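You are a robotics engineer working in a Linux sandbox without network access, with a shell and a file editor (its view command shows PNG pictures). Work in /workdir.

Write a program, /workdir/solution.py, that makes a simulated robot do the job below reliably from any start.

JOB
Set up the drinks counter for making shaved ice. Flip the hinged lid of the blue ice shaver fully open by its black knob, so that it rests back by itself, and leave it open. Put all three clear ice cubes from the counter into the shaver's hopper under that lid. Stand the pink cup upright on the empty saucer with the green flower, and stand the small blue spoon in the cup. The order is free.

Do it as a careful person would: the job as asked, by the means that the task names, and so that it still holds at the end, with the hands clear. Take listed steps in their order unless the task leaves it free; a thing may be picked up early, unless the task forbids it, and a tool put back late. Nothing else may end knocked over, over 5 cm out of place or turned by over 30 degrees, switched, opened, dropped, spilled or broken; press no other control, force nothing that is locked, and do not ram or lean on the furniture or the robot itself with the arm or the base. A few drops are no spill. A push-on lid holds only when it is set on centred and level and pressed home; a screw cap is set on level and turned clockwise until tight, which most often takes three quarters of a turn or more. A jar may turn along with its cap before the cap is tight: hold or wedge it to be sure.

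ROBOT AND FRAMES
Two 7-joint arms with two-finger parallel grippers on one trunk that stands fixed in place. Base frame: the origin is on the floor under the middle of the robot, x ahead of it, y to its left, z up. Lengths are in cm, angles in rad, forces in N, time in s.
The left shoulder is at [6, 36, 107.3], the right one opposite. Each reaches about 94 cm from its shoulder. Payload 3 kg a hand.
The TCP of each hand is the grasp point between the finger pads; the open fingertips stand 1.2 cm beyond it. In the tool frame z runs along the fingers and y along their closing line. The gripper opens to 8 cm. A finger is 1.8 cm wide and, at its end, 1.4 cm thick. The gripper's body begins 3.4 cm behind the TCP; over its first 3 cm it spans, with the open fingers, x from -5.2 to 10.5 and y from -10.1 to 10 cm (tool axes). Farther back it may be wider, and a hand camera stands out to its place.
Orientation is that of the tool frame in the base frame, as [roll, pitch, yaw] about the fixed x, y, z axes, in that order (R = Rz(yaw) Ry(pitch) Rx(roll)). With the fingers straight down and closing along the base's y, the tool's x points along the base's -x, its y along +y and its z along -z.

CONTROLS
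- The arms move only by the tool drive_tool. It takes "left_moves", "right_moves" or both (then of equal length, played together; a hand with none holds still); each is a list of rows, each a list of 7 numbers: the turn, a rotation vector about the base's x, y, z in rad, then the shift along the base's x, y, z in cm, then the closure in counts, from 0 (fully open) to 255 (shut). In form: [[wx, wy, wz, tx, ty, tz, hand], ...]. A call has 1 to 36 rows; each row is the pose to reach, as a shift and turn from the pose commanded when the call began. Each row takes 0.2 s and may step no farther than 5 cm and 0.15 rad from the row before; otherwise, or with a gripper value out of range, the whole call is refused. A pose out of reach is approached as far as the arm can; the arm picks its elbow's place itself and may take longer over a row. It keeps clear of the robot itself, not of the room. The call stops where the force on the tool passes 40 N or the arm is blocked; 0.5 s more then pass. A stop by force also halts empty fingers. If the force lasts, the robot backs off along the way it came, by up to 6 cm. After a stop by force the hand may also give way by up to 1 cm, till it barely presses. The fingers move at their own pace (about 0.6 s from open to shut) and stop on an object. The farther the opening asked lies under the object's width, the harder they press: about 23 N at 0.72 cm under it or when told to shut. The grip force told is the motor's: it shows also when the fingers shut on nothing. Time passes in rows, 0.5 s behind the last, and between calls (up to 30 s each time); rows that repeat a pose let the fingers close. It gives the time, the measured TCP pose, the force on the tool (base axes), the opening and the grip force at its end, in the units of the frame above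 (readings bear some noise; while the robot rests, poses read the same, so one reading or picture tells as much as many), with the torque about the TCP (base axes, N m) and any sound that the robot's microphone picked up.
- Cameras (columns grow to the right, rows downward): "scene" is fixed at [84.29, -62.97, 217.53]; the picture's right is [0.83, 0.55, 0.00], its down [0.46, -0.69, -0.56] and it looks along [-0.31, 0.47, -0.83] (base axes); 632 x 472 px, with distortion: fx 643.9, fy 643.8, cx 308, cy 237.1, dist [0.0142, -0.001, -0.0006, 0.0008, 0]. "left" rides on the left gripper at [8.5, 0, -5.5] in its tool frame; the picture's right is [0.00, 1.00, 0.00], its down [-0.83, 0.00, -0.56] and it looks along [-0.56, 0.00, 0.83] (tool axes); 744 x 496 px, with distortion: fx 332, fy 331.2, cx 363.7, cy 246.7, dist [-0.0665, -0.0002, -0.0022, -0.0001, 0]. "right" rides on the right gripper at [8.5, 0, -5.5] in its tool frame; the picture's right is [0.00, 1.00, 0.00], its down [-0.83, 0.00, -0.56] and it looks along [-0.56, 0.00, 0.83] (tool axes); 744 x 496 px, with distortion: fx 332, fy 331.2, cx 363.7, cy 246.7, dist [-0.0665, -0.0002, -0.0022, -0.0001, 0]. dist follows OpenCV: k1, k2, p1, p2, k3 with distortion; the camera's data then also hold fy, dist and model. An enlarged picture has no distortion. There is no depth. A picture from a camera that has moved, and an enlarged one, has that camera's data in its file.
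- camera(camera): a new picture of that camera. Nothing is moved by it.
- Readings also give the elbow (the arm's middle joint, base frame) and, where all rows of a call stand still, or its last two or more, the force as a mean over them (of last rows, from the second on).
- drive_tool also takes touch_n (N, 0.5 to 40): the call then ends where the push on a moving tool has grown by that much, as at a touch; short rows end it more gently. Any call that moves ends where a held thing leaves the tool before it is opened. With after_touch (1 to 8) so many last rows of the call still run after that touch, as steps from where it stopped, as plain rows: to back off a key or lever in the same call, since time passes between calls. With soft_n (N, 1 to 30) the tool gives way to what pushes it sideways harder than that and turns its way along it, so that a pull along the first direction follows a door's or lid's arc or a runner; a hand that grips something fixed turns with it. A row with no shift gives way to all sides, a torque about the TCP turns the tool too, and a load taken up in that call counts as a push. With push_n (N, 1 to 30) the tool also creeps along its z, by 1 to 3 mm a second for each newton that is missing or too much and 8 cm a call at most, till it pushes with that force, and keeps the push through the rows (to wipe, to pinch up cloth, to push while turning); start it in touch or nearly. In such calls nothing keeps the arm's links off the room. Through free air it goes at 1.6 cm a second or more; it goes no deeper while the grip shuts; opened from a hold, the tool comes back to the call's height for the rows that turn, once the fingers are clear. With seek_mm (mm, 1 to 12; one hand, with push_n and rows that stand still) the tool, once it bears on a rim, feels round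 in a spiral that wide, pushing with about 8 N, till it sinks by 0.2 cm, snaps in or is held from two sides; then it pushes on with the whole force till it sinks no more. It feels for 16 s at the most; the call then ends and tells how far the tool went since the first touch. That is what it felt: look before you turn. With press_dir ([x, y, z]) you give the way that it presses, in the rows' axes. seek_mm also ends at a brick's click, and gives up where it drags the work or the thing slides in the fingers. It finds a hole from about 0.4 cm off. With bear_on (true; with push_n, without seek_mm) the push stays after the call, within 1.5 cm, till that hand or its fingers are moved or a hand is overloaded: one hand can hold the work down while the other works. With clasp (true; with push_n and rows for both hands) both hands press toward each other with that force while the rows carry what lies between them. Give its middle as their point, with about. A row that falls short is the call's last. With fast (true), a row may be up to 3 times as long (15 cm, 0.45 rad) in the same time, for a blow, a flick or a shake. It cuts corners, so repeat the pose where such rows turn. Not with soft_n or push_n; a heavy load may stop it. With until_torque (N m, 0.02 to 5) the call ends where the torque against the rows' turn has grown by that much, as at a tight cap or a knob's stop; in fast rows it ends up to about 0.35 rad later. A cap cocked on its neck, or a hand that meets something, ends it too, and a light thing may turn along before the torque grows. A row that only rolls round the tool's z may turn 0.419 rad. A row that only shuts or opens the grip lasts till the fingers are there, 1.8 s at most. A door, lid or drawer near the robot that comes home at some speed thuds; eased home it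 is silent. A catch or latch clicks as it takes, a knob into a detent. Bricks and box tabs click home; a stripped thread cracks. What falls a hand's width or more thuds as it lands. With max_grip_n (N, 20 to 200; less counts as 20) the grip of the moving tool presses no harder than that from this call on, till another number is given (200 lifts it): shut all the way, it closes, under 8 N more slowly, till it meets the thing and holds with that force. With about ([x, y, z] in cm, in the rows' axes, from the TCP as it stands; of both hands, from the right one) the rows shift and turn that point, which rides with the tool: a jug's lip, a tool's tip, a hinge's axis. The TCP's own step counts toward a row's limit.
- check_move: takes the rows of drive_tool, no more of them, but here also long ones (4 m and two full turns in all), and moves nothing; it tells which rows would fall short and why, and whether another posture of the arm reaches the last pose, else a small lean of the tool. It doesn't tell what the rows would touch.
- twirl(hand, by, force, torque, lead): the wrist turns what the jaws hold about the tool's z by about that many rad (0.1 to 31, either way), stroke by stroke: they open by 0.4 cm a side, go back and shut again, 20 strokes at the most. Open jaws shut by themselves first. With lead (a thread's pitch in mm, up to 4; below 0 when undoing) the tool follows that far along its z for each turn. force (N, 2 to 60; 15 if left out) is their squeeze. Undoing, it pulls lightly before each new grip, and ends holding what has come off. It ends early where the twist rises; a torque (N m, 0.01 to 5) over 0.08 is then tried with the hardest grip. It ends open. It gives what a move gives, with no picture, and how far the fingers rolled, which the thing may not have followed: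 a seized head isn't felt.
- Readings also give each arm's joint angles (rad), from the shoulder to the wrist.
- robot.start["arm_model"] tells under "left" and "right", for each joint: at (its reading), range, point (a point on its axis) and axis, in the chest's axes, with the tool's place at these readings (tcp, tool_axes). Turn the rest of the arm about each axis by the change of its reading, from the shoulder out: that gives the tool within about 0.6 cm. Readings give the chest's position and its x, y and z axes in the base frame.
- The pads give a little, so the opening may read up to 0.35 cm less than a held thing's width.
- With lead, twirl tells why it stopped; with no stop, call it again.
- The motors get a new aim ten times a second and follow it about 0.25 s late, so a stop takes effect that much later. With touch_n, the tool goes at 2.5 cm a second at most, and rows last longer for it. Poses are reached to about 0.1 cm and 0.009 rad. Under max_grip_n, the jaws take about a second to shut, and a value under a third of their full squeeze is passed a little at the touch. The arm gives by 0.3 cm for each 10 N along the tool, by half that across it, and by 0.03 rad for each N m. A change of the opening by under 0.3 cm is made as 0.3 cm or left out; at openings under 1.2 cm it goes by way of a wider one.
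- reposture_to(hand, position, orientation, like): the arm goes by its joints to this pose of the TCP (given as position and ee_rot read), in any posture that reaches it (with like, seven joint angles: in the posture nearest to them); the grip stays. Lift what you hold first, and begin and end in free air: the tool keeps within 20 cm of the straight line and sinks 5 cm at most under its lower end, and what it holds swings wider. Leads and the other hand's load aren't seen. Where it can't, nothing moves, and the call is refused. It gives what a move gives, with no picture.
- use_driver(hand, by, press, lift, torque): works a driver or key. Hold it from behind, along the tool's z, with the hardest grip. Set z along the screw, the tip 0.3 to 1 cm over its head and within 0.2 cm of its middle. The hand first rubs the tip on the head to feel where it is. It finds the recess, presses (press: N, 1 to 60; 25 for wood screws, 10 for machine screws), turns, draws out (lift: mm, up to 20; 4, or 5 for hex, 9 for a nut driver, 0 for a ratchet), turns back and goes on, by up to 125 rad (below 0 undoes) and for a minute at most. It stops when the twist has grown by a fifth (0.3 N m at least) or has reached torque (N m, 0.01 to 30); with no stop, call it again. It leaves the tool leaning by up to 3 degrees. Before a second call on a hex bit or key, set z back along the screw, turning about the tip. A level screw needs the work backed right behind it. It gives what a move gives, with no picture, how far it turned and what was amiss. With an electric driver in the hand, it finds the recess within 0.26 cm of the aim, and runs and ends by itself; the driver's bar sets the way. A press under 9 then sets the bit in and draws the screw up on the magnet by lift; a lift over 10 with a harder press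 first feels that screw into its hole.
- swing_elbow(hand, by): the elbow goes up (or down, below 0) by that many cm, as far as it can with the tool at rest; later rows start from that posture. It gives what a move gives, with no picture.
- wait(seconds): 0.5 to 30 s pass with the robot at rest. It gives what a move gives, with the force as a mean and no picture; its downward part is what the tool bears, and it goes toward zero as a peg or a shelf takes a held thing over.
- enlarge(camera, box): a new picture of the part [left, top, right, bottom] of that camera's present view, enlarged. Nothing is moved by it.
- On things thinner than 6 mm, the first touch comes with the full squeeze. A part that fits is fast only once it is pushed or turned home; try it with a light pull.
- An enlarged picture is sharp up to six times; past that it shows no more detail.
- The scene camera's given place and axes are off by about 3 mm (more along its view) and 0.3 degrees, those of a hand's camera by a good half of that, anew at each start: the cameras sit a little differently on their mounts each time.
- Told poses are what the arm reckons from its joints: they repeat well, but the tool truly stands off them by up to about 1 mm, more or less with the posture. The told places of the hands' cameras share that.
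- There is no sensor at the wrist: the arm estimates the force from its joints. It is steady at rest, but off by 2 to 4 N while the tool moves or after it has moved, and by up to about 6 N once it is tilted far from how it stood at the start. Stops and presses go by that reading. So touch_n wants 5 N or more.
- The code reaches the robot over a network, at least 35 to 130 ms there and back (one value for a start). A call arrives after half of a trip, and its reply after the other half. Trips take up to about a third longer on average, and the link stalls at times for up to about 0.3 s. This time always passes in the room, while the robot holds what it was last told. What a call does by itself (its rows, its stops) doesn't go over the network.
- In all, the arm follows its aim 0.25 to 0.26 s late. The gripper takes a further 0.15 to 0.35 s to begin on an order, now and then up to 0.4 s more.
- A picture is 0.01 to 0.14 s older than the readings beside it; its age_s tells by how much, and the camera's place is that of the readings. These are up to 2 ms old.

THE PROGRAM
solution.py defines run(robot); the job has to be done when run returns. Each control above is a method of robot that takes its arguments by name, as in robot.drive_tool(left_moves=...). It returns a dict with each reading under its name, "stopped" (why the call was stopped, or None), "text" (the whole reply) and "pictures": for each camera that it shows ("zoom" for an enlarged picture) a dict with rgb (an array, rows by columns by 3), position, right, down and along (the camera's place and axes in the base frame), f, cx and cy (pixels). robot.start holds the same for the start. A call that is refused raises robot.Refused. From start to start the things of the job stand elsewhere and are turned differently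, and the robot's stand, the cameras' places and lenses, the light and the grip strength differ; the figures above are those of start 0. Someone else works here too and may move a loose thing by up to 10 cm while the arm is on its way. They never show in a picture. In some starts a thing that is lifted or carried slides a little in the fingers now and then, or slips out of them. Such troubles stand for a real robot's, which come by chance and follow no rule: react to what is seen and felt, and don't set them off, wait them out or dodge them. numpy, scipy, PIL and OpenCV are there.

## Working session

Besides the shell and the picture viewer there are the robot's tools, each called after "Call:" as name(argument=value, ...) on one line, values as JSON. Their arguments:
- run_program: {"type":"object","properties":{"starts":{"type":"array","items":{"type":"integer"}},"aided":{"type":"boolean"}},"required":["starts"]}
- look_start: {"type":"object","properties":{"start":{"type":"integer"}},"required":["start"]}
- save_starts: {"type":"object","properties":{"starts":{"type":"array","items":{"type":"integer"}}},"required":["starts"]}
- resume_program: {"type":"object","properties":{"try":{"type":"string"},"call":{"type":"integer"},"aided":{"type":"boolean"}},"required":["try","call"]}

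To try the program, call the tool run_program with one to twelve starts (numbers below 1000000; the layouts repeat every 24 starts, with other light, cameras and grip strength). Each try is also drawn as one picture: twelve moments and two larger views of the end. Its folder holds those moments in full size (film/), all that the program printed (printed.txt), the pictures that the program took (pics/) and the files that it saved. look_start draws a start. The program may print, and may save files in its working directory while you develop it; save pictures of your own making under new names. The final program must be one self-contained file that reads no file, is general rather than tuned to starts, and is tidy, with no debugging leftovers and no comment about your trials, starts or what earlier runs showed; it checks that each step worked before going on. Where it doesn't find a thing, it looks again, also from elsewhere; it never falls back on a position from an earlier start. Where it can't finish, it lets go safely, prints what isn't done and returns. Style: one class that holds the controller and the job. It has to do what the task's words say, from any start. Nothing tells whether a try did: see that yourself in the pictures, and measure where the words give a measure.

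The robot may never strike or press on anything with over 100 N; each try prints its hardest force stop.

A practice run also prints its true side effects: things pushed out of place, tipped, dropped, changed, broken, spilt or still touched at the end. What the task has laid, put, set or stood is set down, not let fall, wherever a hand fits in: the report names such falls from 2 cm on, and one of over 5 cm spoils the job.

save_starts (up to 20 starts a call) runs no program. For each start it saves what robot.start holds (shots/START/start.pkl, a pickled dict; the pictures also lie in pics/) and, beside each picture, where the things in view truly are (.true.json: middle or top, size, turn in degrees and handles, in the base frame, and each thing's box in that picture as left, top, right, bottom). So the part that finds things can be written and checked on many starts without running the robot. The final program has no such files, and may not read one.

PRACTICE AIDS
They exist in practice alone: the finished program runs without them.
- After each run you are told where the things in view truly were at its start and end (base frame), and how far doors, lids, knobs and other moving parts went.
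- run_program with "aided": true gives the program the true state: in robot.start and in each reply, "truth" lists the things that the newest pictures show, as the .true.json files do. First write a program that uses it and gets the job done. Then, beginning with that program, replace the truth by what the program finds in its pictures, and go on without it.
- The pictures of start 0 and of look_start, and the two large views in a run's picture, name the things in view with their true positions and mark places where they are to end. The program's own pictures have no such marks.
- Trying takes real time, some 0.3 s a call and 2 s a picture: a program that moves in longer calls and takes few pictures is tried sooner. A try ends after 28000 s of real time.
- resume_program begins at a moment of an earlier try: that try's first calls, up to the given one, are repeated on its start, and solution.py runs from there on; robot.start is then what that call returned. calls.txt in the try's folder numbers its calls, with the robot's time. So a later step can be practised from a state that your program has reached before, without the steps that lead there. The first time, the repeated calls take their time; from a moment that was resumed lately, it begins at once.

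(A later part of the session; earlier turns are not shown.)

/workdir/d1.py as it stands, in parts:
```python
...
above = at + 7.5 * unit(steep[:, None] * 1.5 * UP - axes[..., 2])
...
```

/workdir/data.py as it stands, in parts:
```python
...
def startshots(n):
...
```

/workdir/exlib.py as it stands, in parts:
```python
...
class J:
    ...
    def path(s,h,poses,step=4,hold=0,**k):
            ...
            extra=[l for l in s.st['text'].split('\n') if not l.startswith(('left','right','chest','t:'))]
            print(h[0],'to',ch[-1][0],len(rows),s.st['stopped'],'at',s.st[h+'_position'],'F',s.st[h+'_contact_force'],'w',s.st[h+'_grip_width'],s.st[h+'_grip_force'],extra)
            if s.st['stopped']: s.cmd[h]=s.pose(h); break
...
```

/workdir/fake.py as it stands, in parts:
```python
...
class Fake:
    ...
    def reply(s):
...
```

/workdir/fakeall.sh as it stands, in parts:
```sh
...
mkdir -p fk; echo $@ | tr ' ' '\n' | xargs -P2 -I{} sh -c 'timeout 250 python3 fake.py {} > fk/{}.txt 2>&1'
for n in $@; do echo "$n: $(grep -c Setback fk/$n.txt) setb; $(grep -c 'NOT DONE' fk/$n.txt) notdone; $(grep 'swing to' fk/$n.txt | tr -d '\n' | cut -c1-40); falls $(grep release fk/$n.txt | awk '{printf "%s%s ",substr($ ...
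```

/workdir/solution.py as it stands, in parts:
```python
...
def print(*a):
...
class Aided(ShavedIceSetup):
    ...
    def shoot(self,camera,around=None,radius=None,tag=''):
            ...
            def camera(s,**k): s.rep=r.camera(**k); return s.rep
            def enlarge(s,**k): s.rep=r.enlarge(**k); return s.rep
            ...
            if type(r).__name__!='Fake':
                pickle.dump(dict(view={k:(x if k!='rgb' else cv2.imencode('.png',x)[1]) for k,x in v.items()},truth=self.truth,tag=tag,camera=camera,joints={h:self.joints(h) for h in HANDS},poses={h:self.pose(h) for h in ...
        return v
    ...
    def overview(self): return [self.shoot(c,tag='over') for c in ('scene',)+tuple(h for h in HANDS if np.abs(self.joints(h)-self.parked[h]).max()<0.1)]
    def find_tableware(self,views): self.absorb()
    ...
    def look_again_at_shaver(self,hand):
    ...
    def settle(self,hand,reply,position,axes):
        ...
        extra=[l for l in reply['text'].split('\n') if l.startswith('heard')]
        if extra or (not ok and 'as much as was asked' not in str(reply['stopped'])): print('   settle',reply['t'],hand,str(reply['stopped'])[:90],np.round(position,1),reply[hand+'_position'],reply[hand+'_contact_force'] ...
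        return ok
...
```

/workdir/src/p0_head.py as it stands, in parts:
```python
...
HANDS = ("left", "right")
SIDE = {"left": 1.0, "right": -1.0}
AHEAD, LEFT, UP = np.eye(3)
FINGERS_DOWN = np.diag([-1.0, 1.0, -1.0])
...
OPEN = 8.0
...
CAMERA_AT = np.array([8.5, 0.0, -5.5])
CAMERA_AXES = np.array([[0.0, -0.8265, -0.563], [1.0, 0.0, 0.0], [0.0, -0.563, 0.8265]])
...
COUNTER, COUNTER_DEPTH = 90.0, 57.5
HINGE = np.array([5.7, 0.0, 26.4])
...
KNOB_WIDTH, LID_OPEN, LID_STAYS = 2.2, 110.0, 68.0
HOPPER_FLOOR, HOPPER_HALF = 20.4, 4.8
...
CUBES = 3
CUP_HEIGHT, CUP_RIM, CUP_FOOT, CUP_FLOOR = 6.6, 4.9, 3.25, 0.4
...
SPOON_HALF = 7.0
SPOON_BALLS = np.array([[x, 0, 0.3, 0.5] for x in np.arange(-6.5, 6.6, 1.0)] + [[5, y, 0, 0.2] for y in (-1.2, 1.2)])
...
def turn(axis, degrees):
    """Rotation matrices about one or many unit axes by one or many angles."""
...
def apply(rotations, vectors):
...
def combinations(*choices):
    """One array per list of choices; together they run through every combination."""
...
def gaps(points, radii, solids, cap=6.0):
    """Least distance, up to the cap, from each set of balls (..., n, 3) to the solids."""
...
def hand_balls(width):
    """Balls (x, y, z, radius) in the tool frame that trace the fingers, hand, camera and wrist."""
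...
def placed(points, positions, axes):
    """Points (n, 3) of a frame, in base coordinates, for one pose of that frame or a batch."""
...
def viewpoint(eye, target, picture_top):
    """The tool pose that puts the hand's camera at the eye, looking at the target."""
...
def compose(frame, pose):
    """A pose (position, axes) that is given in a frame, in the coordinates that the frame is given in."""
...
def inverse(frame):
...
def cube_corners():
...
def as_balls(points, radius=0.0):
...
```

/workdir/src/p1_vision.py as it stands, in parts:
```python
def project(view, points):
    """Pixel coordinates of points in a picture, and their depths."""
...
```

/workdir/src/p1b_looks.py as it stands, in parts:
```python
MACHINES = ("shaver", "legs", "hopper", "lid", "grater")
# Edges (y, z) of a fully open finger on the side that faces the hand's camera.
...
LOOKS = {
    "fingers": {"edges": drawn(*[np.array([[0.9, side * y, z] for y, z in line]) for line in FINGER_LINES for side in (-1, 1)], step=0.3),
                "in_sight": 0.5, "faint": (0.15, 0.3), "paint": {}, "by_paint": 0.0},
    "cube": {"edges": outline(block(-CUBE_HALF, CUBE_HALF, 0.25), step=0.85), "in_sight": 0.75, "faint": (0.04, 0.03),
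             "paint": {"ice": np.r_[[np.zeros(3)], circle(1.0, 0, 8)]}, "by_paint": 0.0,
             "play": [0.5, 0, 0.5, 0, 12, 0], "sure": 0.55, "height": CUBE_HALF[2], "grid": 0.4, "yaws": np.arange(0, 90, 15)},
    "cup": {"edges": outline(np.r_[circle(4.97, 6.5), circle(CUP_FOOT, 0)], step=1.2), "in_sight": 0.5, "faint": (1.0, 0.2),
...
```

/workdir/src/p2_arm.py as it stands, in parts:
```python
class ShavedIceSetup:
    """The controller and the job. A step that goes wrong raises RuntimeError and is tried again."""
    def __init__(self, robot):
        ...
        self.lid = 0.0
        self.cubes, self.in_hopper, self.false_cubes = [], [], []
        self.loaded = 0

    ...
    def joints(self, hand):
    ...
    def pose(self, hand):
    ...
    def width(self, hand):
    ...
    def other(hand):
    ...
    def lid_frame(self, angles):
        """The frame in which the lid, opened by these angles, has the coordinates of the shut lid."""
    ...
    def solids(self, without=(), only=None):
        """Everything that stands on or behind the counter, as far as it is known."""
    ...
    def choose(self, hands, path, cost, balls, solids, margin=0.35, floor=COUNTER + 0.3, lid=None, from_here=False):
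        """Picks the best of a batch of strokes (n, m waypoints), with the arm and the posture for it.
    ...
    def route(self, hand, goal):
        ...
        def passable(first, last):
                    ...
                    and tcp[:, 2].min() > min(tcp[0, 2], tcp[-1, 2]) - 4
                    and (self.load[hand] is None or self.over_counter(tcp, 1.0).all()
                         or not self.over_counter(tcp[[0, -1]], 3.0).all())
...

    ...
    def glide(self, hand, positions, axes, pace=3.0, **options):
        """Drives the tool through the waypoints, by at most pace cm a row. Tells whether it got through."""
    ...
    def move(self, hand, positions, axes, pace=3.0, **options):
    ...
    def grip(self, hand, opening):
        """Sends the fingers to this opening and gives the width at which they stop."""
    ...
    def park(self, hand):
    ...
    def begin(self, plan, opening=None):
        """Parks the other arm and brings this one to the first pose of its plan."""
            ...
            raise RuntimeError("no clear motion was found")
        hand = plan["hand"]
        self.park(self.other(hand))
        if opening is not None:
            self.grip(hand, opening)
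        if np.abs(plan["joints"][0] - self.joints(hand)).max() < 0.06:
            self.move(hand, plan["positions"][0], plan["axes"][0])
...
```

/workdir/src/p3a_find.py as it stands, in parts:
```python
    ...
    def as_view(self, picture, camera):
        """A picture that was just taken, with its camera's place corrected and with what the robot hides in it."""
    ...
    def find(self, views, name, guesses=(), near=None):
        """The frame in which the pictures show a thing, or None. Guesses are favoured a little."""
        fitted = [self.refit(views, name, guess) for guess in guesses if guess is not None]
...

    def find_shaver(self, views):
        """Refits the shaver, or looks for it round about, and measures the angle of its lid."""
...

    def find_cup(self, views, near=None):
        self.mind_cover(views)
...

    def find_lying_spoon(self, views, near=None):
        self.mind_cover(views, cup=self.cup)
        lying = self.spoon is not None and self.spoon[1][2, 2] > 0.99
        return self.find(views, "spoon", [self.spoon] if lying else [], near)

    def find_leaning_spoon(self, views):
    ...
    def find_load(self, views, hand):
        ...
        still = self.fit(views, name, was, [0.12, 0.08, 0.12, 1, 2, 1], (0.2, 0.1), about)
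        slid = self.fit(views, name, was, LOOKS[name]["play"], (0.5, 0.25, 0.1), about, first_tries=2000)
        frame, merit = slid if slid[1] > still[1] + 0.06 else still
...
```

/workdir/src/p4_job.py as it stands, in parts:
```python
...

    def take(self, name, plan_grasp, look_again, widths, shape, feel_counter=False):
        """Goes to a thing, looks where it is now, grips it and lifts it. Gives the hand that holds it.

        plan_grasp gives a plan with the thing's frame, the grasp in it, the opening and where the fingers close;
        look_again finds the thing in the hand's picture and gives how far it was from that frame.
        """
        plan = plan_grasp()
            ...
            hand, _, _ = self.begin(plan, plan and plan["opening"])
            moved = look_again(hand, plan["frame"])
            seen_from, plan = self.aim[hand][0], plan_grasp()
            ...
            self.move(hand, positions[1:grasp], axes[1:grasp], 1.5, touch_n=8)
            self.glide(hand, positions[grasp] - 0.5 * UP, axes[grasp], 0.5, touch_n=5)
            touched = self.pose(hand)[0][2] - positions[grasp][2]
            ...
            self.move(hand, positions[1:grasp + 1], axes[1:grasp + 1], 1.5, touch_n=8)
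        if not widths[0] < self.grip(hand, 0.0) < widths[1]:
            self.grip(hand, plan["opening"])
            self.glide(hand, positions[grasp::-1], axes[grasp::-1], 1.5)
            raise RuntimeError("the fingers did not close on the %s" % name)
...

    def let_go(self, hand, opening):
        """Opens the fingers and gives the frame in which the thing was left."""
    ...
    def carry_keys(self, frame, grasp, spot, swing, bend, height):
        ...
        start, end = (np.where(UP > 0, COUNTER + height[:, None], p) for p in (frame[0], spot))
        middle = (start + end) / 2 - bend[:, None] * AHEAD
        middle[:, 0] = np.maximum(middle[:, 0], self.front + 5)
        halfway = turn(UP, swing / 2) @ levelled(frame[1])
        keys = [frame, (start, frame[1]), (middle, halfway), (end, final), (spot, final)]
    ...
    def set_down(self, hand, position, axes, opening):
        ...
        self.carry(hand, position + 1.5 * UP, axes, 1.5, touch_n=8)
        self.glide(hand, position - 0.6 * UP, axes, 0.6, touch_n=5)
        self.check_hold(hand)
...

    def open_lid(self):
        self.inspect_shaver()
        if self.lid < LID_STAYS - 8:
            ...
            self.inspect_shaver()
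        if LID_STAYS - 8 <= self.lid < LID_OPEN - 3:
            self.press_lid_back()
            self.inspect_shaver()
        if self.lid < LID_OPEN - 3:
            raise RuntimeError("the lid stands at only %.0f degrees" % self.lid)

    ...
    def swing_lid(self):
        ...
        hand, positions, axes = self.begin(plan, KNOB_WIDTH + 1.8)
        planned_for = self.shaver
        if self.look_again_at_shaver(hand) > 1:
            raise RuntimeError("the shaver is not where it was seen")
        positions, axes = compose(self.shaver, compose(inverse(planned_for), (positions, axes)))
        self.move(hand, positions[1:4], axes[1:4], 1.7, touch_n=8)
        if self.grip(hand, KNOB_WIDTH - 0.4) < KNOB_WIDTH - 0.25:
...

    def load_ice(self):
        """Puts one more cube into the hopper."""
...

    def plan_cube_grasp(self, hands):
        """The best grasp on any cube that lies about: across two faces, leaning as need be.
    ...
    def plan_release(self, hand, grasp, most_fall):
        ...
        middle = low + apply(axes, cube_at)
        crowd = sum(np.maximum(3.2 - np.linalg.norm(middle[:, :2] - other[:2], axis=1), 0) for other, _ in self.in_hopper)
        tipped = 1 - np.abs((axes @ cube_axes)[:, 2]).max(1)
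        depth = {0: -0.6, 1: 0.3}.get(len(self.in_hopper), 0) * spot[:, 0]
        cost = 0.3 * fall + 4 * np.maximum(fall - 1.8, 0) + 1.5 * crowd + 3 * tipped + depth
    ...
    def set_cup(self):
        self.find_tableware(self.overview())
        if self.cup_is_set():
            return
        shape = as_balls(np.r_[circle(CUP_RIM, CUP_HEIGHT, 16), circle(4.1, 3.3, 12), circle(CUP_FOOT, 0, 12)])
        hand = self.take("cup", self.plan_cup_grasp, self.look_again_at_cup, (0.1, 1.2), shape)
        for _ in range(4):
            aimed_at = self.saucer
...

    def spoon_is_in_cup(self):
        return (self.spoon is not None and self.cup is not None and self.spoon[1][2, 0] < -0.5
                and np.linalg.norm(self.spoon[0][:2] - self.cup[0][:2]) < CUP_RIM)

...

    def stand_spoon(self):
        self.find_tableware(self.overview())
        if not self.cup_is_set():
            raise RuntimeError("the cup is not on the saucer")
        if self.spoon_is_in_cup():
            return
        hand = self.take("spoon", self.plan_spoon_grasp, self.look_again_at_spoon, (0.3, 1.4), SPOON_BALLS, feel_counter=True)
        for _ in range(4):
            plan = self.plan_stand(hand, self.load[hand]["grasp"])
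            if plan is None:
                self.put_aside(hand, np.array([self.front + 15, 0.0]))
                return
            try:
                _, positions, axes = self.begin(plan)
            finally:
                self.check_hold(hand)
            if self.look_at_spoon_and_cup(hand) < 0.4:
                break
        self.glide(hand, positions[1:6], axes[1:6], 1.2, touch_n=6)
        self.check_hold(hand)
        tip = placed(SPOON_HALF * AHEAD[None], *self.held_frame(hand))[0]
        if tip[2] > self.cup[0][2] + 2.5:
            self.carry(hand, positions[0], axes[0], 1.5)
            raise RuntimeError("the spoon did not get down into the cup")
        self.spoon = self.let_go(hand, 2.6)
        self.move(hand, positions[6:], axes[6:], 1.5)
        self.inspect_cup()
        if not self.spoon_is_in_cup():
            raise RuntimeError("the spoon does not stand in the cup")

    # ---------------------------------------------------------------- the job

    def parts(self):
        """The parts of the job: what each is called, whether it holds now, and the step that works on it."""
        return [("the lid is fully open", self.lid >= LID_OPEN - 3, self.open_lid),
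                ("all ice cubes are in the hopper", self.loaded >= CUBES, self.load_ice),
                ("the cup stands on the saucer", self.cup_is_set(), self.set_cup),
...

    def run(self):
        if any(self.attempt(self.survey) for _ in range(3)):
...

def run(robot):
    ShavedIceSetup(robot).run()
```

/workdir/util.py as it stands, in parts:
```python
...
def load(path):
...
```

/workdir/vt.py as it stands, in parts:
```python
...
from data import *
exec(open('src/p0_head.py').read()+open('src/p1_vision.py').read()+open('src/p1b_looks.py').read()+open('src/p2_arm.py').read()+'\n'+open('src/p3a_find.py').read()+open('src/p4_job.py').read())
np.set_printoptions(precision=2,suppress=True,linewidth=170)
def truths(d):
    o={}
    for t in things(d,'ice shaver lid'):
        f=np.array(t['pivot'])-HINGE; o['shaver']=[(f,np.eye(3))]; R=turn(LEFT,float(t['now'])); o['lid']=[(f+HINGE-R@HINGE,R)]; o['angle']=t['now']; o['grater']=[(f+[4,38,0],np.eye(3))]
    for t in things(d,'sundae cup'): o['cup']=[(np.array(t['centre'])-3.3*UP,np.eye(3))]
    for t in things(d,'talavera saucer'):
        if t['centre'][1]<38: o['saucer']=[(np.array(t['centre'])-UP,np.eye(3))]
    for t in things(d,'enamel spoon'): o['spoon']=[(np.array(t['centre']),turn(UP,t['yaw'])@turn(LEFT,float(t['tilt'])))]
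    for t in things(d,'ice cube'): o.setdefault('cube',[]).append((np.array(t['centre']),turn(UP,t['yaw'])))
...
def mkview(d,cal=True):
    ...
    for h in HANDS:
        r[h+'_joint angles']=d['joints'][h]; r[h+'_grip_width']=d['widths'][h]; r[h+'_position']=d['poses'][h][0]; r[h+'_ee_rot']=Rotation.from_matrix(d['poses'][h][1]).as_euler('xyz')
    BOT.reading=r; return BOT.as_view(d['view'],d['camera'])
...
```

```bash
cd /workdir && cat > src/p3_look.py <<'E'
    # ---------------------------------------------------------------- looking

    def shoot(self, camera, around=None, radius=None):
        """A list with one new view. With a point and a radius it is enlarged, or left out if the point is out of sight."""
        if around is None:
            return [self.as_view(self.robot.camera(camera=camera)["pictures"][camera], camera)]
        lens = dict(self.robot.start["pictures"][camera])
        lens["position"], axes = compose(self.pose(camera), (CAMERA_AT, CAMERA_AXES))
        lens["right"], lens["down"], lens["along"] = axes.T
        middle, depth = project(lens, around)
        size = np.array(lens["rgb"].shape[1::-1])
        if depth < 5 or np.any(middle < 0) or np.any(middle > size):
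            return []
        half = size / 2 * np.clip(lens["f"] * radius / depth / (size[1] / 2), 1 / 6, 0.95)
        middle = np.clip(middle, half, size - 1 - half)
        corners = [int(value) for value in np.r_[middle - half, middle + half]]
        return [self.as_view(self.robot.enlarge(camera=camera, box=corners)["pictures"]["zoom"], camera)]

    def shoot_with_both(self, hand, around, radius):
        """The view from this hand, and an enlarged one of a point from the other."""
        return self.shoot(hand) + self.shoot(self.other(hand), around, radius)

    def view_from(self, target, distance, bearings, elevations):
        """Brings a hand's camera to where it has a free sight of the target. Gives the hand."""
        bearing, elevation, top, spin = combinations(bearings, elevations, [-1, 1], [0, -45, 45])
        outward = apply(turn(UP, bearing) @ turn(LEFT, elevation), -AHEAD)
        picture_top = apply(turn(outward, spin), top[:, None] * apply(turn(UP, bearing) @ turn(LEFT, elevation), UP))
        position, axes = viewpoint(target + distance * outward, target, picture_top)
        sight = target + np.linspace(8, distance, 12)[:, None] * outward[:, None]
        cost = np.abs(elevation - elevations[0]) / 20 + np.abs(bearing - bearings[0]) / 60 + np.abs(spin) / 90
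        cost += 5 * np.maximum(2.5 - gaps(sight, 0.0, self.solids(without=["hopper", "cubes"])), 0)
        plan = self.choose(HANDS, (position[:, None], axes[:, None]), cost, hand_balls(OPEN), self.solids(), margin=2.5)
        return self.begin(plan)[0]

    def scan(self):
        """Views of the whole counter from above. Each scan but the first takes them from other places."""
        views = []
        for hand, ahead in (("right", 37), ("right", 58), ("left", 58), ("left", 37)):
            wanted = np.array([ahead, 17 * SIDE[hand], 141]) + self.random.uniform(-1, 1, 3) * [4, 8, 1] * min(self.scans, 1)
            back, up = combinations([0, 4, 8], [0, 4, 8])
            eyes = wanted - back[:, None] * AHEAD + up[:, None] * UP
            position, axes = viewpoint(eyes, np.r_[wanted[:2], COUNTER], AHEAD)
            self.begin(self.choose([hand], (position[:, None], axes[:, None]), (back + up) / 4, hand_balls(OPEN),
                                   self.solids(), margin=2.5))
            views += self.shoot(hand)
        self.scans += 1
        return views

    def first_survey(self):
        """Finds the machines in the pictures that the robot starts with, before the arms go near them."""
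        for hand in HANDS:
            self.check_mount(hand, self.as_view(self.robot.start["pictures"][hand], hand))
        self.find_machines([self.as_view(picture, camera) for camera, picture in self.robot.start["pictures"].items()])

    def survey(self):
        """Looks over the whole counter and finds everything anew."""
        views = self.scan()
        self.find_machines(views + self.shoot("scene"))
        if self.shaver is None:
            raise RuntimeError("the shaver was not found")
        self.find_counter(views)
        self.find_tableware(views)
        if not self.spoon_is_in_cup():
            self.spoon = self.find_lying_spoon(views)
        missing = max(CUBES - self.loaded, 0)
        found = self.find_cubes(views)
        if len(found) < missing:
            found = self.find_cubes(views, bare_counter=False)
        self.cubes = [frame for rank, (frame, merit) in enumerate(found) if rank < missing or merit > CLEARLY_A_CUBE]

    def inspect_shaver(self):
        top = self.shaver[0] + HINGE[2] * UP
        views = self.shoot_with_both(self.view_from(top, 30, [35, 15, 55, -35, -15], [40, 30, 55]), top, 16)
        self.refit_shaver(views)
        self.find_lid(views)

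    def inspect_cup(self):
        """Looks closely at the cup, the saucer under it and the spoon in it."""
        place = self.cup[0]
        views = self.shoot(self.view_from(place + 5 * UP, 24, [0, -40, 40, -80, 80], [70, 60, 50]))
        self.find_tableware(views, place)
        if self.spoon is None or not self.spoon_lies_flat():
            self.spoon = self.cup and self.find_leaning_spoon(views)

    def final_look(self):
        """Checks all parts of the job once more."""
        self.inspect_shaver()
        self.survey()
        if self.cup is not None:
            self.inspect_cup()

    def follow_shaver(self, hand, positions, axes):
        """Looks at the shaver from where the hand is, and gives a stroke that is fitted to what it shows."""
        planned_for = self.shaver
        self.refit_shaver(self.shoot_with_both(hand, planned_for[0] + HINGE[2] * UP, 16))
        if np.linalg.norm(self.shaver[0] - planned_for[0]) > 1:
            raise RuntimeError("the shaver is not where it was seen")
        return compose(self.shaver, compose(inverse(planned_for), (positions, axes)))

    def look_again(self, hand, name, frame):
        """Finds the thing that the hand hovers over. Gives how far it is from the frame in which it was expected."""
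        views = self.shoot(hand)
        cup = self.find_cup(views, frame[0])
        self.cup = cup or self.cup
        if name == "cube":
            self.cubes = [cube for cube in self.cubes if cube is not frame]
            seen = self.find_cube_again(views, frame)
            self.cubes[:0] = [seen] if seen else []
        elif name == "spoon":
            seen = self.spoon = self.find_lying_spoon(views, frame[0])
        else:
            seen = cup
        if seen is None:
            self.empty_places.append(frame[0])
            raise RuntimeError("the %s is not where it was seen" % name)
        return np.linalg.norm(seen[0] - frame[0])

    def look_at_cup_and_saucer(self, hand):
        """Finds how the cup hangs in the fingers, and the saucer under it."""
        views = self.shoot_with_both(hand, self.saucer + 5 * UP, 14)
        self.find_load(views, hand)
        saucer = self.find_saucer(views, self.held_frame(hand), self.saucer)
        if saucer is None:
            raise RuntimeError("the saucer is not where it was seen")
        self.saucer = saucer

    def look_at_spoon_and_cup(self, hand):
        """Finds how the spoon hangs in the fingers, and the cup under it. Gives how far either is off."""
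        place = self.cup[0]
        views = self.shoot_with_both(hand, self.held_frame(hand)[0] - 4 * UP, 14)
        strayed = self.find_load(views, hand)
        self.cup = self.find_cup(views, place) or self.cup
        moved = np.linalg.norm(self.cup[0] - place)
        if moved > 1:
            self.find_tableware(views, place)
        if not self.cup_is_set():
            raise RuntimeError("the cup is no longer on the saucer")
        return max(strayed, moved)

E
python3 - <<'E'
p='src/p3a_find.py'; s=open(p).read()
s=s.replace('''        """The frame in which the pictures show a thing, or None. Guesses are favoured a little."""''','''        """The frame in which the pictures show a thing, or None. Guesses are favoured a little."""''')
a=s.index('    def find_shaver(self, views):'); b=s.index('    def find_cup(self')
s=s[:a]+'''    def find_machines(self, views):
        """Finds the shaver and the grater beside it, if they are not known yet."""
        self.mind_cover(views)
        self.shaver = self.shaver or self.find(views, "shaver")
        self.mind_cover(views, ["shaver", "lid"])
        self.grater = self.grater or self.find(views, "grater")

    def refit_shaver(self, views):
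        self.mind_cover(views, ["grater"])
        frame, merit = self.fit(views, "shaver", self.shaver, [0.3, 0.3, 0, 0, 0, 0.7])
        frame = frame if merit > LOOKS["shaver"]["sure"] else self.find(views, "shaver", near=self.shaver[0])
        if frame is None:
            raise RuntimeError("the shaver was not seen")
        self.shaver = frame

    def find_lid(self, views):
        self.mind_cover(views, ["grater"])
        angles = np.arange(-3, LID_OPEN + 8, 0.5)
        merits = self.merit(views, "lid", self.lid_frame(angles), 0.2)
        if merits.max() < LOOKS["lid"]["sure"]:
            raise RuntimeError("the lid was not seen")
        self.lid = np.clip(angles[np.argmax(merits)], 0, LID_OPEN)

    def find_cubes(self, views, near=None, bare_counter=True):
        """Frames and merits of what look like cubes, the likeliest first."""
        self.mind_cover(views, cup=self.cup)
        found = []
        for frame, merit in self.search(views, "cube", near, 6, bare_counter):
            merit -= 0.1 * sum(np.linalg.norm(frame[0] - place) < 1.5 for place in self.empty_places)
            if merit > LOOKS["cube"]["sure"] and all(np.linalg.norm(frame[0] - other[0]) > 2.3 for other, _ in found):
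                found.append((frame, merit))
        return sorted(found, key=lambda pair: -pair[1])

    def find_cube_again(self, views, expected):
        """The cube in or near the expected frame that is none of the other known cubes, or None."""
        found = [(frame, merit) for frame, merit in self.find_cubes(views, expected[0])
                 if all(np.linalg.norm(frame[0] - other[0]) > 2.0 for other in self.cubes)]
        frame, merit = self.refit(views, "cube", expected)
        frame, merit = max([(frame, merit + 0.2)] + found, key=lambda pair: pair[1])
        return frame if merit > LOOKS["cube"]["sure"] else None

'''+s[b:]
s=s.replace('''    def find_lying_spoon(self, views, near=None):
        self.mind_cover(views, cup=self.cup)
        lying = self.spoon is not None and self.spoon[1][2, 2] > 0.99
        return self.find(views, "spoon", [self.spoon] if lying else [], near)
''','''    def find_tableware(self, views, near=None):
        """Finds the cup and the saucer; the cup twice, since it stands higher if the saucer is under it."""
        cup = self.find_cup(views, near)
        self.saucer = self.find_saucer(views, cup, near)
        self.cup = cup and self.find_cup(views, cup[0])

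    def find_lying_spoon(self, views, near=None):
        self.mind_cover(views, cup=self.cup)
        return self.find(views, "spoon", [self.spoon] if self.spoon and self.spoon_lies_flat() else [], near)
''')
s=s.replace("first_tries=2000","first_tries=4000")
open(p,'w').write(s)

p='src/p2_arm.py'; s=open(p).read()
s=s.replace("self.cubes, self.in_hopper, self.false_cubes = [], [], []\n        self.loaded = 0","self.cubes, self.hopper_spots, self.empty_places = [], [], []\n        self.loaded = self.scans = 0")
s=s.replace('''        hand = plan["hand"]
        self.park(self.other(hand))
''','''        hand = plan["hand"]
        if opening is not None and self.load[hand] is not None:
            raise RuntimeError("the %s hand is not free" % hand)
        self.park(self.other(hand))
''')
s=s.replace('''                    and (self.load[hand] is None or self.over_counter''','''                    and (self.load[hand] is None or self.over_counter''')
open(p,'w').write(s)

p='src/p1b_looks.py'; s=open(p).read()
s=s.replace('''"play": [0.5, 0, 0.5, 0, 12, 0], "sure": 0.55''','''"sure": 0.55''')
s=s.replace('''MACHINES = (''','''CLEARLY_A_CUBE = 0.63
MACHINES = (''')
open(p,'w').write(s)

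p='src/p4_job.py'; s=open(p).read()
def rep(a,b):
    global s
    assert s.count(a)==1,(s.count(a),a)
    s=s.replace(a,b)
rep("def take(self, name, plan_grasp, look_again, widths, shape, feel_counter=False):","def take(self, name, plan_grasp, widths, shape, feel_counter=False):")
rep('''the opening and where the fingers close;
        look_again finds the thing in the hand's picture and gives how far it was from that frame.
''','''the opening and where the fingers close.
''')
rep('moved = look_again(hand, plan["frame"])','moved = self.look_again(hand, name, plan["frame"])')
rep("axes[grasp], 0.5, touch_n=5)","axes[grasp], 0.2, touch_n=5)")
rep('''        if not widths[0] < self.grip(hand, 0.0) < widths[1]:
''','''        if not widths[0] < self.grip(hand, 0.0) < widths[1]:
            self.empty_places += [plan["frame"][0]] if self.width(hand) < 0.1 else []
''')
rep("position - 0.6 * UP, axes, 0.6, touch_n=5)","position - 0.6 * UP, axes, 0.3, touch_n=5)")
rep('''        middle = (start + end) / 2 - bend[:, None] * AHEAD
        middle[:, 0] = np.maximum(middle[:, 0], self.front + 5)
''','''        start[:, 2] = np.maximum(start[:, 2], frame[0][2])
        middle = (start + end) / 2 - bend[:, None] * AHEAD
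        middle[:, 0], middle[:, 2] = np.maximum(middle[:, 0], self.front + 5), start[:, 2]
''')
rep('''        if LID_STAYS - 8 <= self.lid < LID_OPEN - 3:
            self.press_lid_back()
            self.inspect_shaver()
        if self.lid < LID_OPEN - 3:
''','''        if LID_STAYS - 8 <= self.lid and not self.lid_is_open():
            self.press_lid_back()
            self.inspect_shaver()
        if not self.lid_is_open():
''')
rep('''    def open_lid(self):
''','''    def lid_is_open(self):
        return self.lid >= LID_OPEN - 3.5

    def open_lid(self):
''')
rep('''        planned_for = self.shaver
        if self.look_again_at_shaver(hand) > 1:
            raise RuntimeError("the shaver is not where it was seen")
        positions, axes = compose(self.shaver, compose(inverse(planned_for), (positions, axes)))
''','''        positions, axes = self.follow_shaver(hand, positions, axes)
''')
a=s.index('    def load_ice(self):'); b=s.index('    def plan_cube_grasp')
s=s[:a]+'''    def ice_is_loaded(self):
        return self.loaded >= CUBES and not self.cubes

    def load_ice(self):
        """Puts one more cube into the hopper. A hand that cannot reach deep into it passes the cube to the other."""
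        if self.lid < LID_OPEN - 10:
            raise RuntimeError("the lid is not open")
        if not self.cubes:
            raise RuntimeError("an ice cube was not found")
        level = np.array([0.0, 0.0, 0.55]), turn(LEFT, -15.0) @ FINGERS_DOWN
        trial = {hand: self.plan_release(hand, level, 4.0) for hand in HANDS}
        good = [hand for hand in HANDS if trial[hand] and trial[hand]["fall"] < 2]
        good = good or [hand for hand in HANDS if trial[hand]]
        hand = self.take("cube", lambda: self.plan_cube_grasp(good) or self.plan_cube_grasp(HANDS), (2.2, 3.2),
                         as_balls(cube_corners()))
        for _ in range(3):
            plan = self.plan_release(hand, self.load[hand]["grasp"], 4.5)
            if hand not in good and (plan is None or plan["fall"] > 2.3):
                return self.put_aside(hand, self.shaver[0] - 22 * AHEAD + 8 * LEFT)
            positions, axes = self.follow_shaver(*self.begin_loaded(hand, plan))
            self.carry(hand, positions[1], axes[1], 1.5, touch_n=8)
            self.glide(hand, positions[-1], axes[-1], 1.0, touch_n=6)
            self.check_hold(hand)
            self.hopper_spots.append(self.held_frame(hand)[0])
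            height = placed(cube_corners(), *self.held_frame(hand))[:, 2].min() - COUNTER - HOPPER_FLOOR
            if height < max(3.4, plan["fall"] + 0.4):
                self.release_cube(hand)
                return self.move(hand, positions[0], axes[0], 1.5)
            self.carry(hand, positions[0], axes[0], 1.5)
        raise RuntimeError("the cube did not get down into the hopper")

    def release_cube(self, hand):
        """Opens the fingers as far as the hopper allows, then feels just above whether the cube has left them."""
        at, axes = self.aim[hand]
        openings = np.arange(self.width(hand) + 0.6, 4.6, 0.15)
        balls = np.array([hand_balls(opening) for opening in openings])
        room = gaps(placed(balls[..., :3], at, axes), balls[..., 3], self.solids())
        opening = np.max(openings, initial=openings[0], where=room > 0.15)
        self.let_go(hand, opening)
        self.loaded += 1
        for more in (0.7, 1.3, 1.9):
            self.move(hand, at + 2.6 * UP, axes, 1.0)
            if self.grip(hand, 1.5) < 2.0:
                return
            self.glide(hand, at, axes, 1.0, touch_n=6)
            self.grip(hand, opening + more)
        raise RuntimeError("the cube stays between the fingers")

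'''+s[b:]
rep("other[:2], axis=1), 0) for other, _ in self.in_hopper)","other[:2], axis=1), 0) for other in self.hopper_spots)")
rep(".get(len(self.in_hopper), 0)",".get(self.loaded, 0)")
rep('''    def let_go(self, hand, opening):''','''    def begin_loaded(self, hand, plan):
        try:
            return self.begin(plan)
        finally:
            self.check_hold(hand)

    def let_go(self, hand, opening):''')
rep('''        self.find_tableware(self.overview())
        if self.cup_is_set():
            return
''','''        if self.cup is None or self.saucer is None:
            raise RuntimeError("the %s was not found" % ("saucer" if self.cup else "cup"))
''')
rep('''        hand = self.take("cup", self.plan_cup_grasp, self.look_again_at_cup, (0.1, 1.2), shape)
''','''        hand = self.take("cup", self.plan_cup_grasp, (0.1, 1.2), shape)
        if self.spoon and not self.spoon_lies_flat():
            self.spoon = None
''')
rep('''    def spoon_is_in_cup(self):
        return (self.spoon is not None and self.cup is not None and self.spoon[1][2, 0] < -0.5
''','''    def spoon_lies_flat(self):
        return abs(self.spoon[1][2, 0]) < 0.5

    def spoon_is_in_cup(self):
        return (self.spoon is not None and self.cup is not None and not self.spoon_lies_flat()
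''')
a=s.index('    def stand_spoon(self):'); b=s.index('    # ---------------------------------------------------------------- the job')
s=s[:a]+'''    def stand_spoon(self):
        if not self.cup_is_set():
            raise RuntimeError("the cup is not on the saucer")
        if self.spoon is None:
            self.inspect_cup()
            if self.spoon_is_in_cup():
                return
            raise RuntimeError("the spoon was not found")
        hand = self.take("spoon", self.plan_spoon_grasp, (0.3, 1.4), SPOON_BALLS, feel_counter=True)
        for tolerance in (0.7, 0.7, 1.0, 1.5, 1.5):
            plan = self.plan_stand(hand, self.load[hand]["grasp"])
            if plan is None:
                return self.put_aside(hand, np.array([self.front + 15, 0.0]))
            _, positions, axes = self.begin_loaded(hand, plan)
            if self.look_at_spoon_and_cup(hand) > tolerance:
                continue
            self.glide(hand, positions[1:6], axes[1:6], 1.2, touch_n=6)
            self.check_hold(hand)
            self.find_load(self.shoot(hand), hand)
            tip = placed(SPOON_HALF * AHEAD[None], *self.held_frame(hand))[0] - self.cup[0]
            if tip[2] < 2.5 and np.linalg.norm(tip[:2]) < CUP_RIM:
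                break
            self.carry(hand, positions[0], axes[0], 1.5)
        else:
            raise RuntimeError("the spoon did not get down into the cup")
        self.spoon = self.let_go(hand, 2.6)
        self.move(hand, positions[6:], axes[6:], 1.5)
        self.inspect_cup()
        if not self.spoon_is_in_cup():
            raise RuntimeError("the spoon does not stand in the cup")

'''+s[b:]
rep("self.lid >= LID_OPEN - 3, self.open_lid","self.lid_is_open(), self.open_lid")
rep("self.loaded >= CUBES, self.load_ice","self.ice_is_loaded(), self.load_ice")
a=s.index('    def run(self):'); b=s.index('\n\ndef run(robot)')
s=s[:a]+'''    def work(self):
        """Works on the open parts in turn, looking round anew after each setback, until all hold or are given up."""
        setbacks, checked = [0] * len(self.parts()), False
        for _ in range(40):
            open_parts = [(setbacks[i] // 2, i, step) for i, (_, done, step) in enumerate(self.parts())
                          if not done and setbacks[i] < 8]
            if open_parts:
                _, i, step = min(open_parts)
                checked = False
                if not self.attempt(step):
                    setbacks[i] += 1
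                    self.attempt(self.survey)
            elif checked:
                return
            else:
                checked = self.attempt(self.final_look) or self.attempt(self.survey)

    def run(self):
        self.first_survey()
        if any(self.attempt(self.survey) for _ in range(4)):
            self.work()
        self.attempt(self.clear_hands)
        for name, done, _ in self.parts():
            print(("Done: %s." if done else "NOT DONE: %s.") % name)
'''+s[b:]
open(p,'w').write(s)
E
cat > build.sh <<'E'
#!/bin/bash
cd /workdir/src; cat p0_head.py p1_vision.py p1b_looks.py p2_arm.py > /workdir/solution.py; echo >> /workdir/solution.py; cat p3a_find.py p3_look.py p4_job.py $@ >> /workdir/solution.py
E
cat shotlib.py; cat runs/010_start25/printed.txt | head -30; grep -n "def project" -B3 solution.py | head
```

```text
import pickle,glob,cv2,numpy as np
def shot(p):
    d=pickle.load(open(p,'rb')); v=d['view']; v['rgb']=cv2.imdecode(v['rgb'],1)
    for k in('position','right','down','along','dist'):
        if k in v: v[k]=np.array(v[k],float)
    d['path']=p; return d
def sheet(paths,out,cols=3,scale=0.58):
    ims=[]
    for p in paths:
        im=p if isinstance(p,np.ndarray) else shot(p)['view']['rgb'][:,:,::-1]
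        c=np.zeros((500,744,3),np.uint8); c[:im.shape[0],:im.shape[1]]=im[:500,:744]
        c=cv2.resize(c,None,fx=scale,fy=scale,interpolation=cv2.INTER_AREA)
        if isinstance(p,str): cv2.putText(c,p.split('/')[-2][4:]+' '+p.split('/')[-1][4:-4],(3,12),0,0.42,(0,255,255),1)
        ims.append(c)
    while len(ims)%cols: ims.append(ims[0]*0)
    cv2.imwrite(out,np.vstack([np.hstack(ims[i:i+cols]) for i in range(0,len(ims),cols)]))
if __name__=='__main__':
    import sys; sheet(sys.argv[3:],'v/a.png',int(sys.argv[1]),float(sys.argv[2]))
Setback: no free way for the left arm.
Setback: the cup slipped out of the fingers.
181-    return np.c_[points, np.full(len(points), radius)]
182-
183-
184:def project(view, points):
```

```bash
cd /workdir && python3 - <<'E'
p='src/p3a_find.py'; s=open(p).read()
a=s.index('    def find_machines'); b=s.index('    def refit_shaver')
s=s[:a]+'''    def find_machines(self, views):
        """Finds the shaver, and the grater that stands in the arms' way."""
        self.mind_cover(views, [])
        self.shaver = self.find(views, "shaver") or self.shaver
        self.mind_cover(views, ["shaver", "lid"])
        self.grater = self.find(views, "grater") or self.grater

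'''+s[b:]
open(p,'w').write(s)
E
cp src/aided.py src/aided_old.py
cat > src/aided.py <<'E'


import pickle, time, builtins, inspect
def print(*a):
    with open('log.txt','a') as f: builtins.print(*a,file=f)
    if str(a[0]).startswith(('NOT','Setb')): builtins.print(*a)
def f1(x,n=1): return str(np.round(np.array(x,float),n).tolist()).replace(' ','')
class Tap:
    def __init__(s,r): s.r=r; s.truth=r.start.get('truth',[]); s.T={}; s.take(r.start)
    def take(s,rep):
        s.truth=rep.get('truth',[]) or []
        for t in s.truth:
            if 'centre' not in t: continue
            if t['name']=='ice cube': s.T.setdefault('cubes',[]); s.T['cubes']=[k for k in s.T['cubes'] if np.linalg.norm(np.subtract(k['centre'],t['centre']))>1.5]+[t]
            elif t['name']!='talavera saucer' or t['centre'][1]<40: s.T[t['name']]=t
        return rep
    def camera(s,**k): return s.take(s.r.camera(**k))
    def enlarge(s,**k): return s.take(s.r.enlarge(**k))
    def __getattr__(s,n): return getattr(s.r,n)
class Logged(ShavedIceSetup):
    """dev only: logs, never uses the truth"""
    n=0
    def as_view(self,picture,camera):
        v=super().as_view(picture,camera); names=[f.function for f in inspect.stack(0)[1:9]]
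        tag=[x for x in names if x not in('shoot','shoot_with_both','<listcomp>','wrapped')][0]
        if tag!='first_survey':
            self.n+=1
            pickle.dump(dict(view={k:(x if k!='rgb' else cv2.imencode('.png',x)[1]) for k,x in picture.items()},truth=self.robot.truth,tag=tag,camera=camera,joints={h:self.joints(h) for h in HANDS},poses={h:self.pose(h) for h in HANDS},widths={h:self.width(h) for h in HANDS},load=dict(self.load),t=self.reading['t'],mount=self.mount,
                state={k:getattr(self,k) for k in('front','end','shaver','grater','saucer','cup','spoon','lid','cubes','loaded','empty_places')}),open('shot%03d_%s_%s.pkl'%(self.n,tag,camera),'wb'))
        return v
    def fit(self,views,name,*a,**k):
        f,m=super().fit(views,name,*a,**k); self.merits=getattr(self,'merits',{}); self.merits.setdefault(name,[]).append(m); return f,m
    def report(self,what,t0):
        T=self.robot.T; o='  %s t=%.0f cpu=%.1f'%(what,self.reading['t'],time.process_time()-t0); M=getattr(self,'merits',{}); self.merits={}
        def e(name,est,true):
            if name not in M: return ''
            return ' | %s %s m%s'%(name,'NONE' if est is None else f1(est) if true is None else 'e'+f1(np.array(est)-true),f1(sorted(M[name])[::-1][:2],2))
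        g=lambda n,k='centre',d=0: np.array(T[n][k])-d if n in T else None
        o+=e('shaver',self.shaver and self.shaver[0],g('ice shaver lid','pivot',HINGE))+e('grater',self.grater and self.grater[0],g('ice shaver lid','pivot',HINGE-[4,38,0]))
        if what=='inspect_shaver': o+=' lid %.1f/%s'%(self.lid,T.get('ice shaver lid',{}).get('now'))
        H={l['name']:self.held_frame(h) for h,l in self.load.items() if l}; cup=H.get('cup',self.cup); spoon=H.get('spoon',self.spoon)
        o+=e('cup',cup and cup[0]+3.3*cup[1][:,2],g('sundae cup'))+e('saucer',self.saucer,g('talavera saucer',d=UP))+e('spoon',spoon and spoon[0],g('enamel spoon'))
        if 'cube' in M:
            o+=' | cubes'
            for c in self.cubes: o+=' '+(f1(min((c[0]-k['centre'] for k in T['cubes']),key=np.linalg.norm)) if T.get('cubes') else f1(c[0]))
            o+=' m'+f1(sorted(M['cube'])[::-1][:7],2)
        if what=='survey': o+=' front %s end %s'%(self.front,self.end and round(self.end-self.shaver[0][1],1))
        print(o)
    def choose(self,*a,**k):
        t=time.process_time(); p=super().choose(*a,**k)
        if time.process_time()-t>6.0 or (p is None and inspect.stack(0)[1][3] not in('plan_spoon_grasp','plan_release','plan_cube_grasp','plan_stand')): print('   choose',inspect.stack(0)[1][3],a[0],len(a[2]),'%.1fs'%(time.process_time()-t),p and (p['hand'],round(float(p['cost']),2)))
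        return p
    def plan_swing(self):
        p=super().plan_swing(); print('  swing to',p and round(p['last'])); return p
    def plan_release(self,*a):
        p=super().plan_release(*a); a[2]>4.2 and print('  release',a[0],p and p['fall']); return p
    def check_hold(self,hand):
        w=self.width(hand); l=self.load[hand]
        if abs(w-l.get('w',9))>0.08: print('   width',l['name'],w,self.reading['t'])
        l['w']=w; super().check_hold(hand)
    def let_go(self,hand,opening):
        print('   let go',self.load[hand]['name'],f1(self.held_frame(hand)[0]),round(opening,2),self.reading['t']); return super().let_go(hand,opening)
    def attempt(self,step):
        print('STEP',step.__name__,self.reading['t']); return super().attempt(step)
    def settle(self,hand,reply,position,axes):
        ok=super().settle(hand,reply,position,axes)
        extra=[l for l in reply['text'].split('\n') if l.startswith('heard')]
        if extra or not ok: print('   settle',reply['t'],hand,'touch' if 'as much as was asked' in str(reply['stopped']) else str(reply['stopped'])[:90],f1(position),f1(reply[hand+'_position']),f1(reply[hand+'_contact_force']),reply[hand+'_grip_width'],extra)
        return ok
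def _wrap(name):
    def wrapped(self,*a,**k):
        t=time.process_time()
        try: return getattr(ShavedIceSetup,name)(self,*a,**k)
        finally: self.report(name,t)
    wrapped.__name__=name; setattr(Logged,name,wrapped)
for _n in('first_survey','survey','inspect_shaver','inspect_cup','follow_shaver','look_again','look_at_cup_and_saucer','look_at_spoon_and_cup'): _wrap(_n)
def run(robot):
    Logged(Tap(robot)).run()
E
sed -i "s#+open('src/p4_job.py').read())#+open('src/p3_look.py').read()+open('src/p4_job.py').read())#" vt.py
cat > t10.py <<'E'
from vt import *
import sys
for n in range(int(sys.argv[1]),24,2):
    st=pickle.load(open(f'shots/{n}/start.pkl','rb')); T={k:v for d in startshots(n) for k,v in truths(d).items()}
    class R: start=st
    b=ShavedIceSetup(R); M={}
    of=b.search
    def S(views,name,*a,**k):
        F=of(views,name,*a,**k); M[name]=[round(float(m),2) for _,m in F]; return F
    b.search=S; t=time.process_time(); b.first_survey()
    print(n,[b.mount[h].round(2).tolist() for h in HANDS],*[(k,getattr(b,k) and err(getattr(b,k),T[k][0]).round(1).tolist(),M[k]) for k in('shaver','grater')],'%.1f'%(time.process_time()-t),flush=True)
E
export OMP_NUM_THREADS=1 OPENBLAS_NUM_THREADS=1; python3 t10.py 0 > c1.out 2>&1 & python3 t10.py 1 > c2.out 2>&1; wait; cat c1.out c2.out
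```

```text
0 [[0.08, 0.03, -0.02], [-0.01, 0.13, -0.06]] ('shaver', [0.1, -0.2, -0.9], [0.42, 0.42, 0.41]) ('grater', None, [0.3, 0.28, 0.19]) 2.9
2 [[0.0, 0.07, -0.05], [0.11, 0.14, -0.19]] ('shaver', [0.1, 0.1, -0.2], [0.55, 0.55, 0.55]) ('grater', [-0.1, 0.1, 0.3], [0.36, 0.36, 0.18]) 2.6
4 [[-0.05, 0.13, 0.01], [-0.08, -0.03, 0.07]] ('shaver', [-0.1, -0.1, -0.2], [0.56, 0.56, 0.56]) ('grater', [-0.0, -0.1, -0.2], [0.36, 0.36, 0.2]) 2.7
6 [[0.13, -0.12, 0.11], [-0.07, 0.1, 0.04]] ('shaver', [-0.2, -0.0, 0.1], [0.47, 0.47, 0.47]) ('grater', None, [0.3, 0.29, 0.26]) 2.4
8 [[0.12, 0.21, -0.06], [0.06, 0.08, -0.22]] ('shaver', [-0.3, 0.1, 0.3], [0.53, 0.53, 0.53]) ('grater', [-0.2, -0.0, -0.8], [0.33, 0.33, 0.33]) 2.7
10 [[-0.04, 0.07, 0.04], [-0.15, -0.01, 0.27]] ('shaver', [0.0, -0.0, 0.0], [0.47, 0.47, 0.47]) ('grater', [0.0, 0.0, -0.3], [0.31, 0.26, 0.26]) 2.8
12 [[-0.07, 0.1, 0.07], [-0.02, -0.11, -0.18]] ('shaver', [-0.1, -0.1, 0.3], [0.56, 0.56, 0.56]) ('grater', [-0.1, -0.1, -0.5], [0.34, 0.34, 0.2]) 3.4
14 [[0.32, -0.18, -0.07], [0.35, 0.0, -0.25]] ('shaver', [0.1, 0.0, -0.2], [0.51, 0.51, 0.51]) ('grater', [-0.1, 0.1, 0.1], [0.36, 0.36, 0.19]) 2.9
16 [[-0.12, 0.06, 0.18], [-0.15, 0.15, 0.22]] ('shaver', [-0.1, 0.1, -0.0], [0.47, 0.47, 0.47]) ('grater', [-0.9, -0.2, -0.2], [0.31, 0.31, 0.31]) 2.8
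18 [[-0.16, -0.22, 0.19], [-0.06, 0.05, 0.07]] ('shaver', [-0.0, -0.2, 0.1], [0.54, 0.54, 0.53]) ('grater', [0.4, -0.1, 0.3], [0.32, 0.32, 0.32]) 3.3
20 [[-0.17, -0.04, 0.13], [-0.04, 0.02, -0.07]] ('shaver', [-0.1, -0.0, -0.8], [0.45, 0.45, 0.45]) ('grater', [0.0, -0.1, -0.6], [0.34, 0.27, 0.24]) 2.9
22 [[0.0, 0.19, 0.02], [-0.06, 0.23, 0.04]] ('shaver', [0.1, -0.4, -0.4], [0.54, 0.52, 0.51]) ('grater', [0.1, -0.3, -0.6], [0.35, 0.35, 0.25]) 3.0
1 [[-0.01, -0.28, -0.14], [-0.06, -0.06, 0.05]] ('shaver', [-0.0, -0.0, 0.6], [0.53, 0.53, 0.29]) ('grater', None, [0.29, 0.29, 0.11]) 2.9
3 [[0.05, -0.12, -0.05], [-0.13, 0.18, 0.2]] ('shaver', [0.2, -0.1, -0.1], [0.53, 0.53, 0.53]) ('grater', [0.2, -0.1, 0.2], [0.39, 0.39, 0.35]) 2.9
5 [[-0.05, 0.13, -0.02], [0.02, -0.09, 0.03]] ('shaver', [-0.0, -0.1, 0.1], [0.49, 0.49, 0.49]) ('grater', [0.0, -0.1, -0.5], [0.31, 0.24, 0.22]) 2.7
7 [[0.08, 0.32, -0.04], [0.1, -0.05, -0.14]] ('shaver', [-0.1, 0.0, 0.1], [0.53, 0.53, 0.53]) ('grater', [-0.3, 0.0, 1.2], [0.34, 0.34, 0.18]) 2.3
9 [[-0.14, 0.18, 0.23], [-0.02, 0.02, 0.29]] ('shaver', [0.0, -0.2, -0.2], [0.5, 0.5, 0.49]) ('grater', [0.1, -0.0, -0.3], [0.34, 0.21, 0.2]) 2.9
11 [[0.02, 0.13, -0.1], [-0.04, 0.04, -0.08]] ('shaver', [-0.1, -0.1, -0.3], [0.55, 0.55, 0.55]) ('grater', [-0.2, 0.0, -0.5], [0.34, 0.23, 0.2]) 3.1
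13 [[0.1, 0.14, -0.03], [0.01, -0.19, -0.03]] ('shaver', [-0.0, 0.1, 0.2], [0.47, 0.47, 0.25]) ('grater', None, [0.28, 0.27, 0.26]) 2.4
15 [[0.25, -0.09, -0.26], [0.16, -0.17, -0.34]] ('shaver', [0.1, -0.3, -0.4], [0.49, 0.49, 0.49]) ('grater', None, [0.26, 0.2, 0.19]) 3.1
17 [[-0.1, -0.18, -0.01], [0.21, 0.03, -0.06]] ('shaver', [-0.1, -0.0, 0.2], [0.56, 0.56, 0.56]) ('grater', [-0.2, -0.1, -0.3], [0.36, 0.19, 0.18]) 2.5
19 [[-0.12, 0.06, -0.08], [-0.13, 0.02, 0.09]] ('shaver', [-0.1, 0.2, 0.2], [0.52, 0.52, 0.52]) ('grater', None, [0.28, 0.23, 0.21]) 2.7
21 [[-0.04, 0.04, -0.1], [0.01, 0.04, 0.0]] ('shaver', [-0.1, -0.2, -0.7], [0.56, 0.56, 0.56]) ('grater', [-0.2, -0.1, 0.0], [0.36, 0.36, 0.24]) 3.6
23 [[0.06, -0.03, 0.01], [-0.01, 0.11, 0.18]] ('shaver', [-0.1, -0.1, 0.3], [0.55, 0.55, 0.55]) ('grater', [0.0, -0.0, 0.1], [0.36, 0.21, 0.21]) 2.8
```

```bash
cd /workdir && rm -f v/a.png && cat > t11.py <<'E'
from vt import *
ims=[]
for n in (15,3):
    vs,T=startviews(n); g=T['grater'][0]
    for v in vs:
        ims.append(crop(overlay(v,[('grater',g,(0,0,255))],4),v,g[0]+13*UP,19,4,380))
tile(ims,3)
E
python3 t11.py
```

```text
(no output)
```

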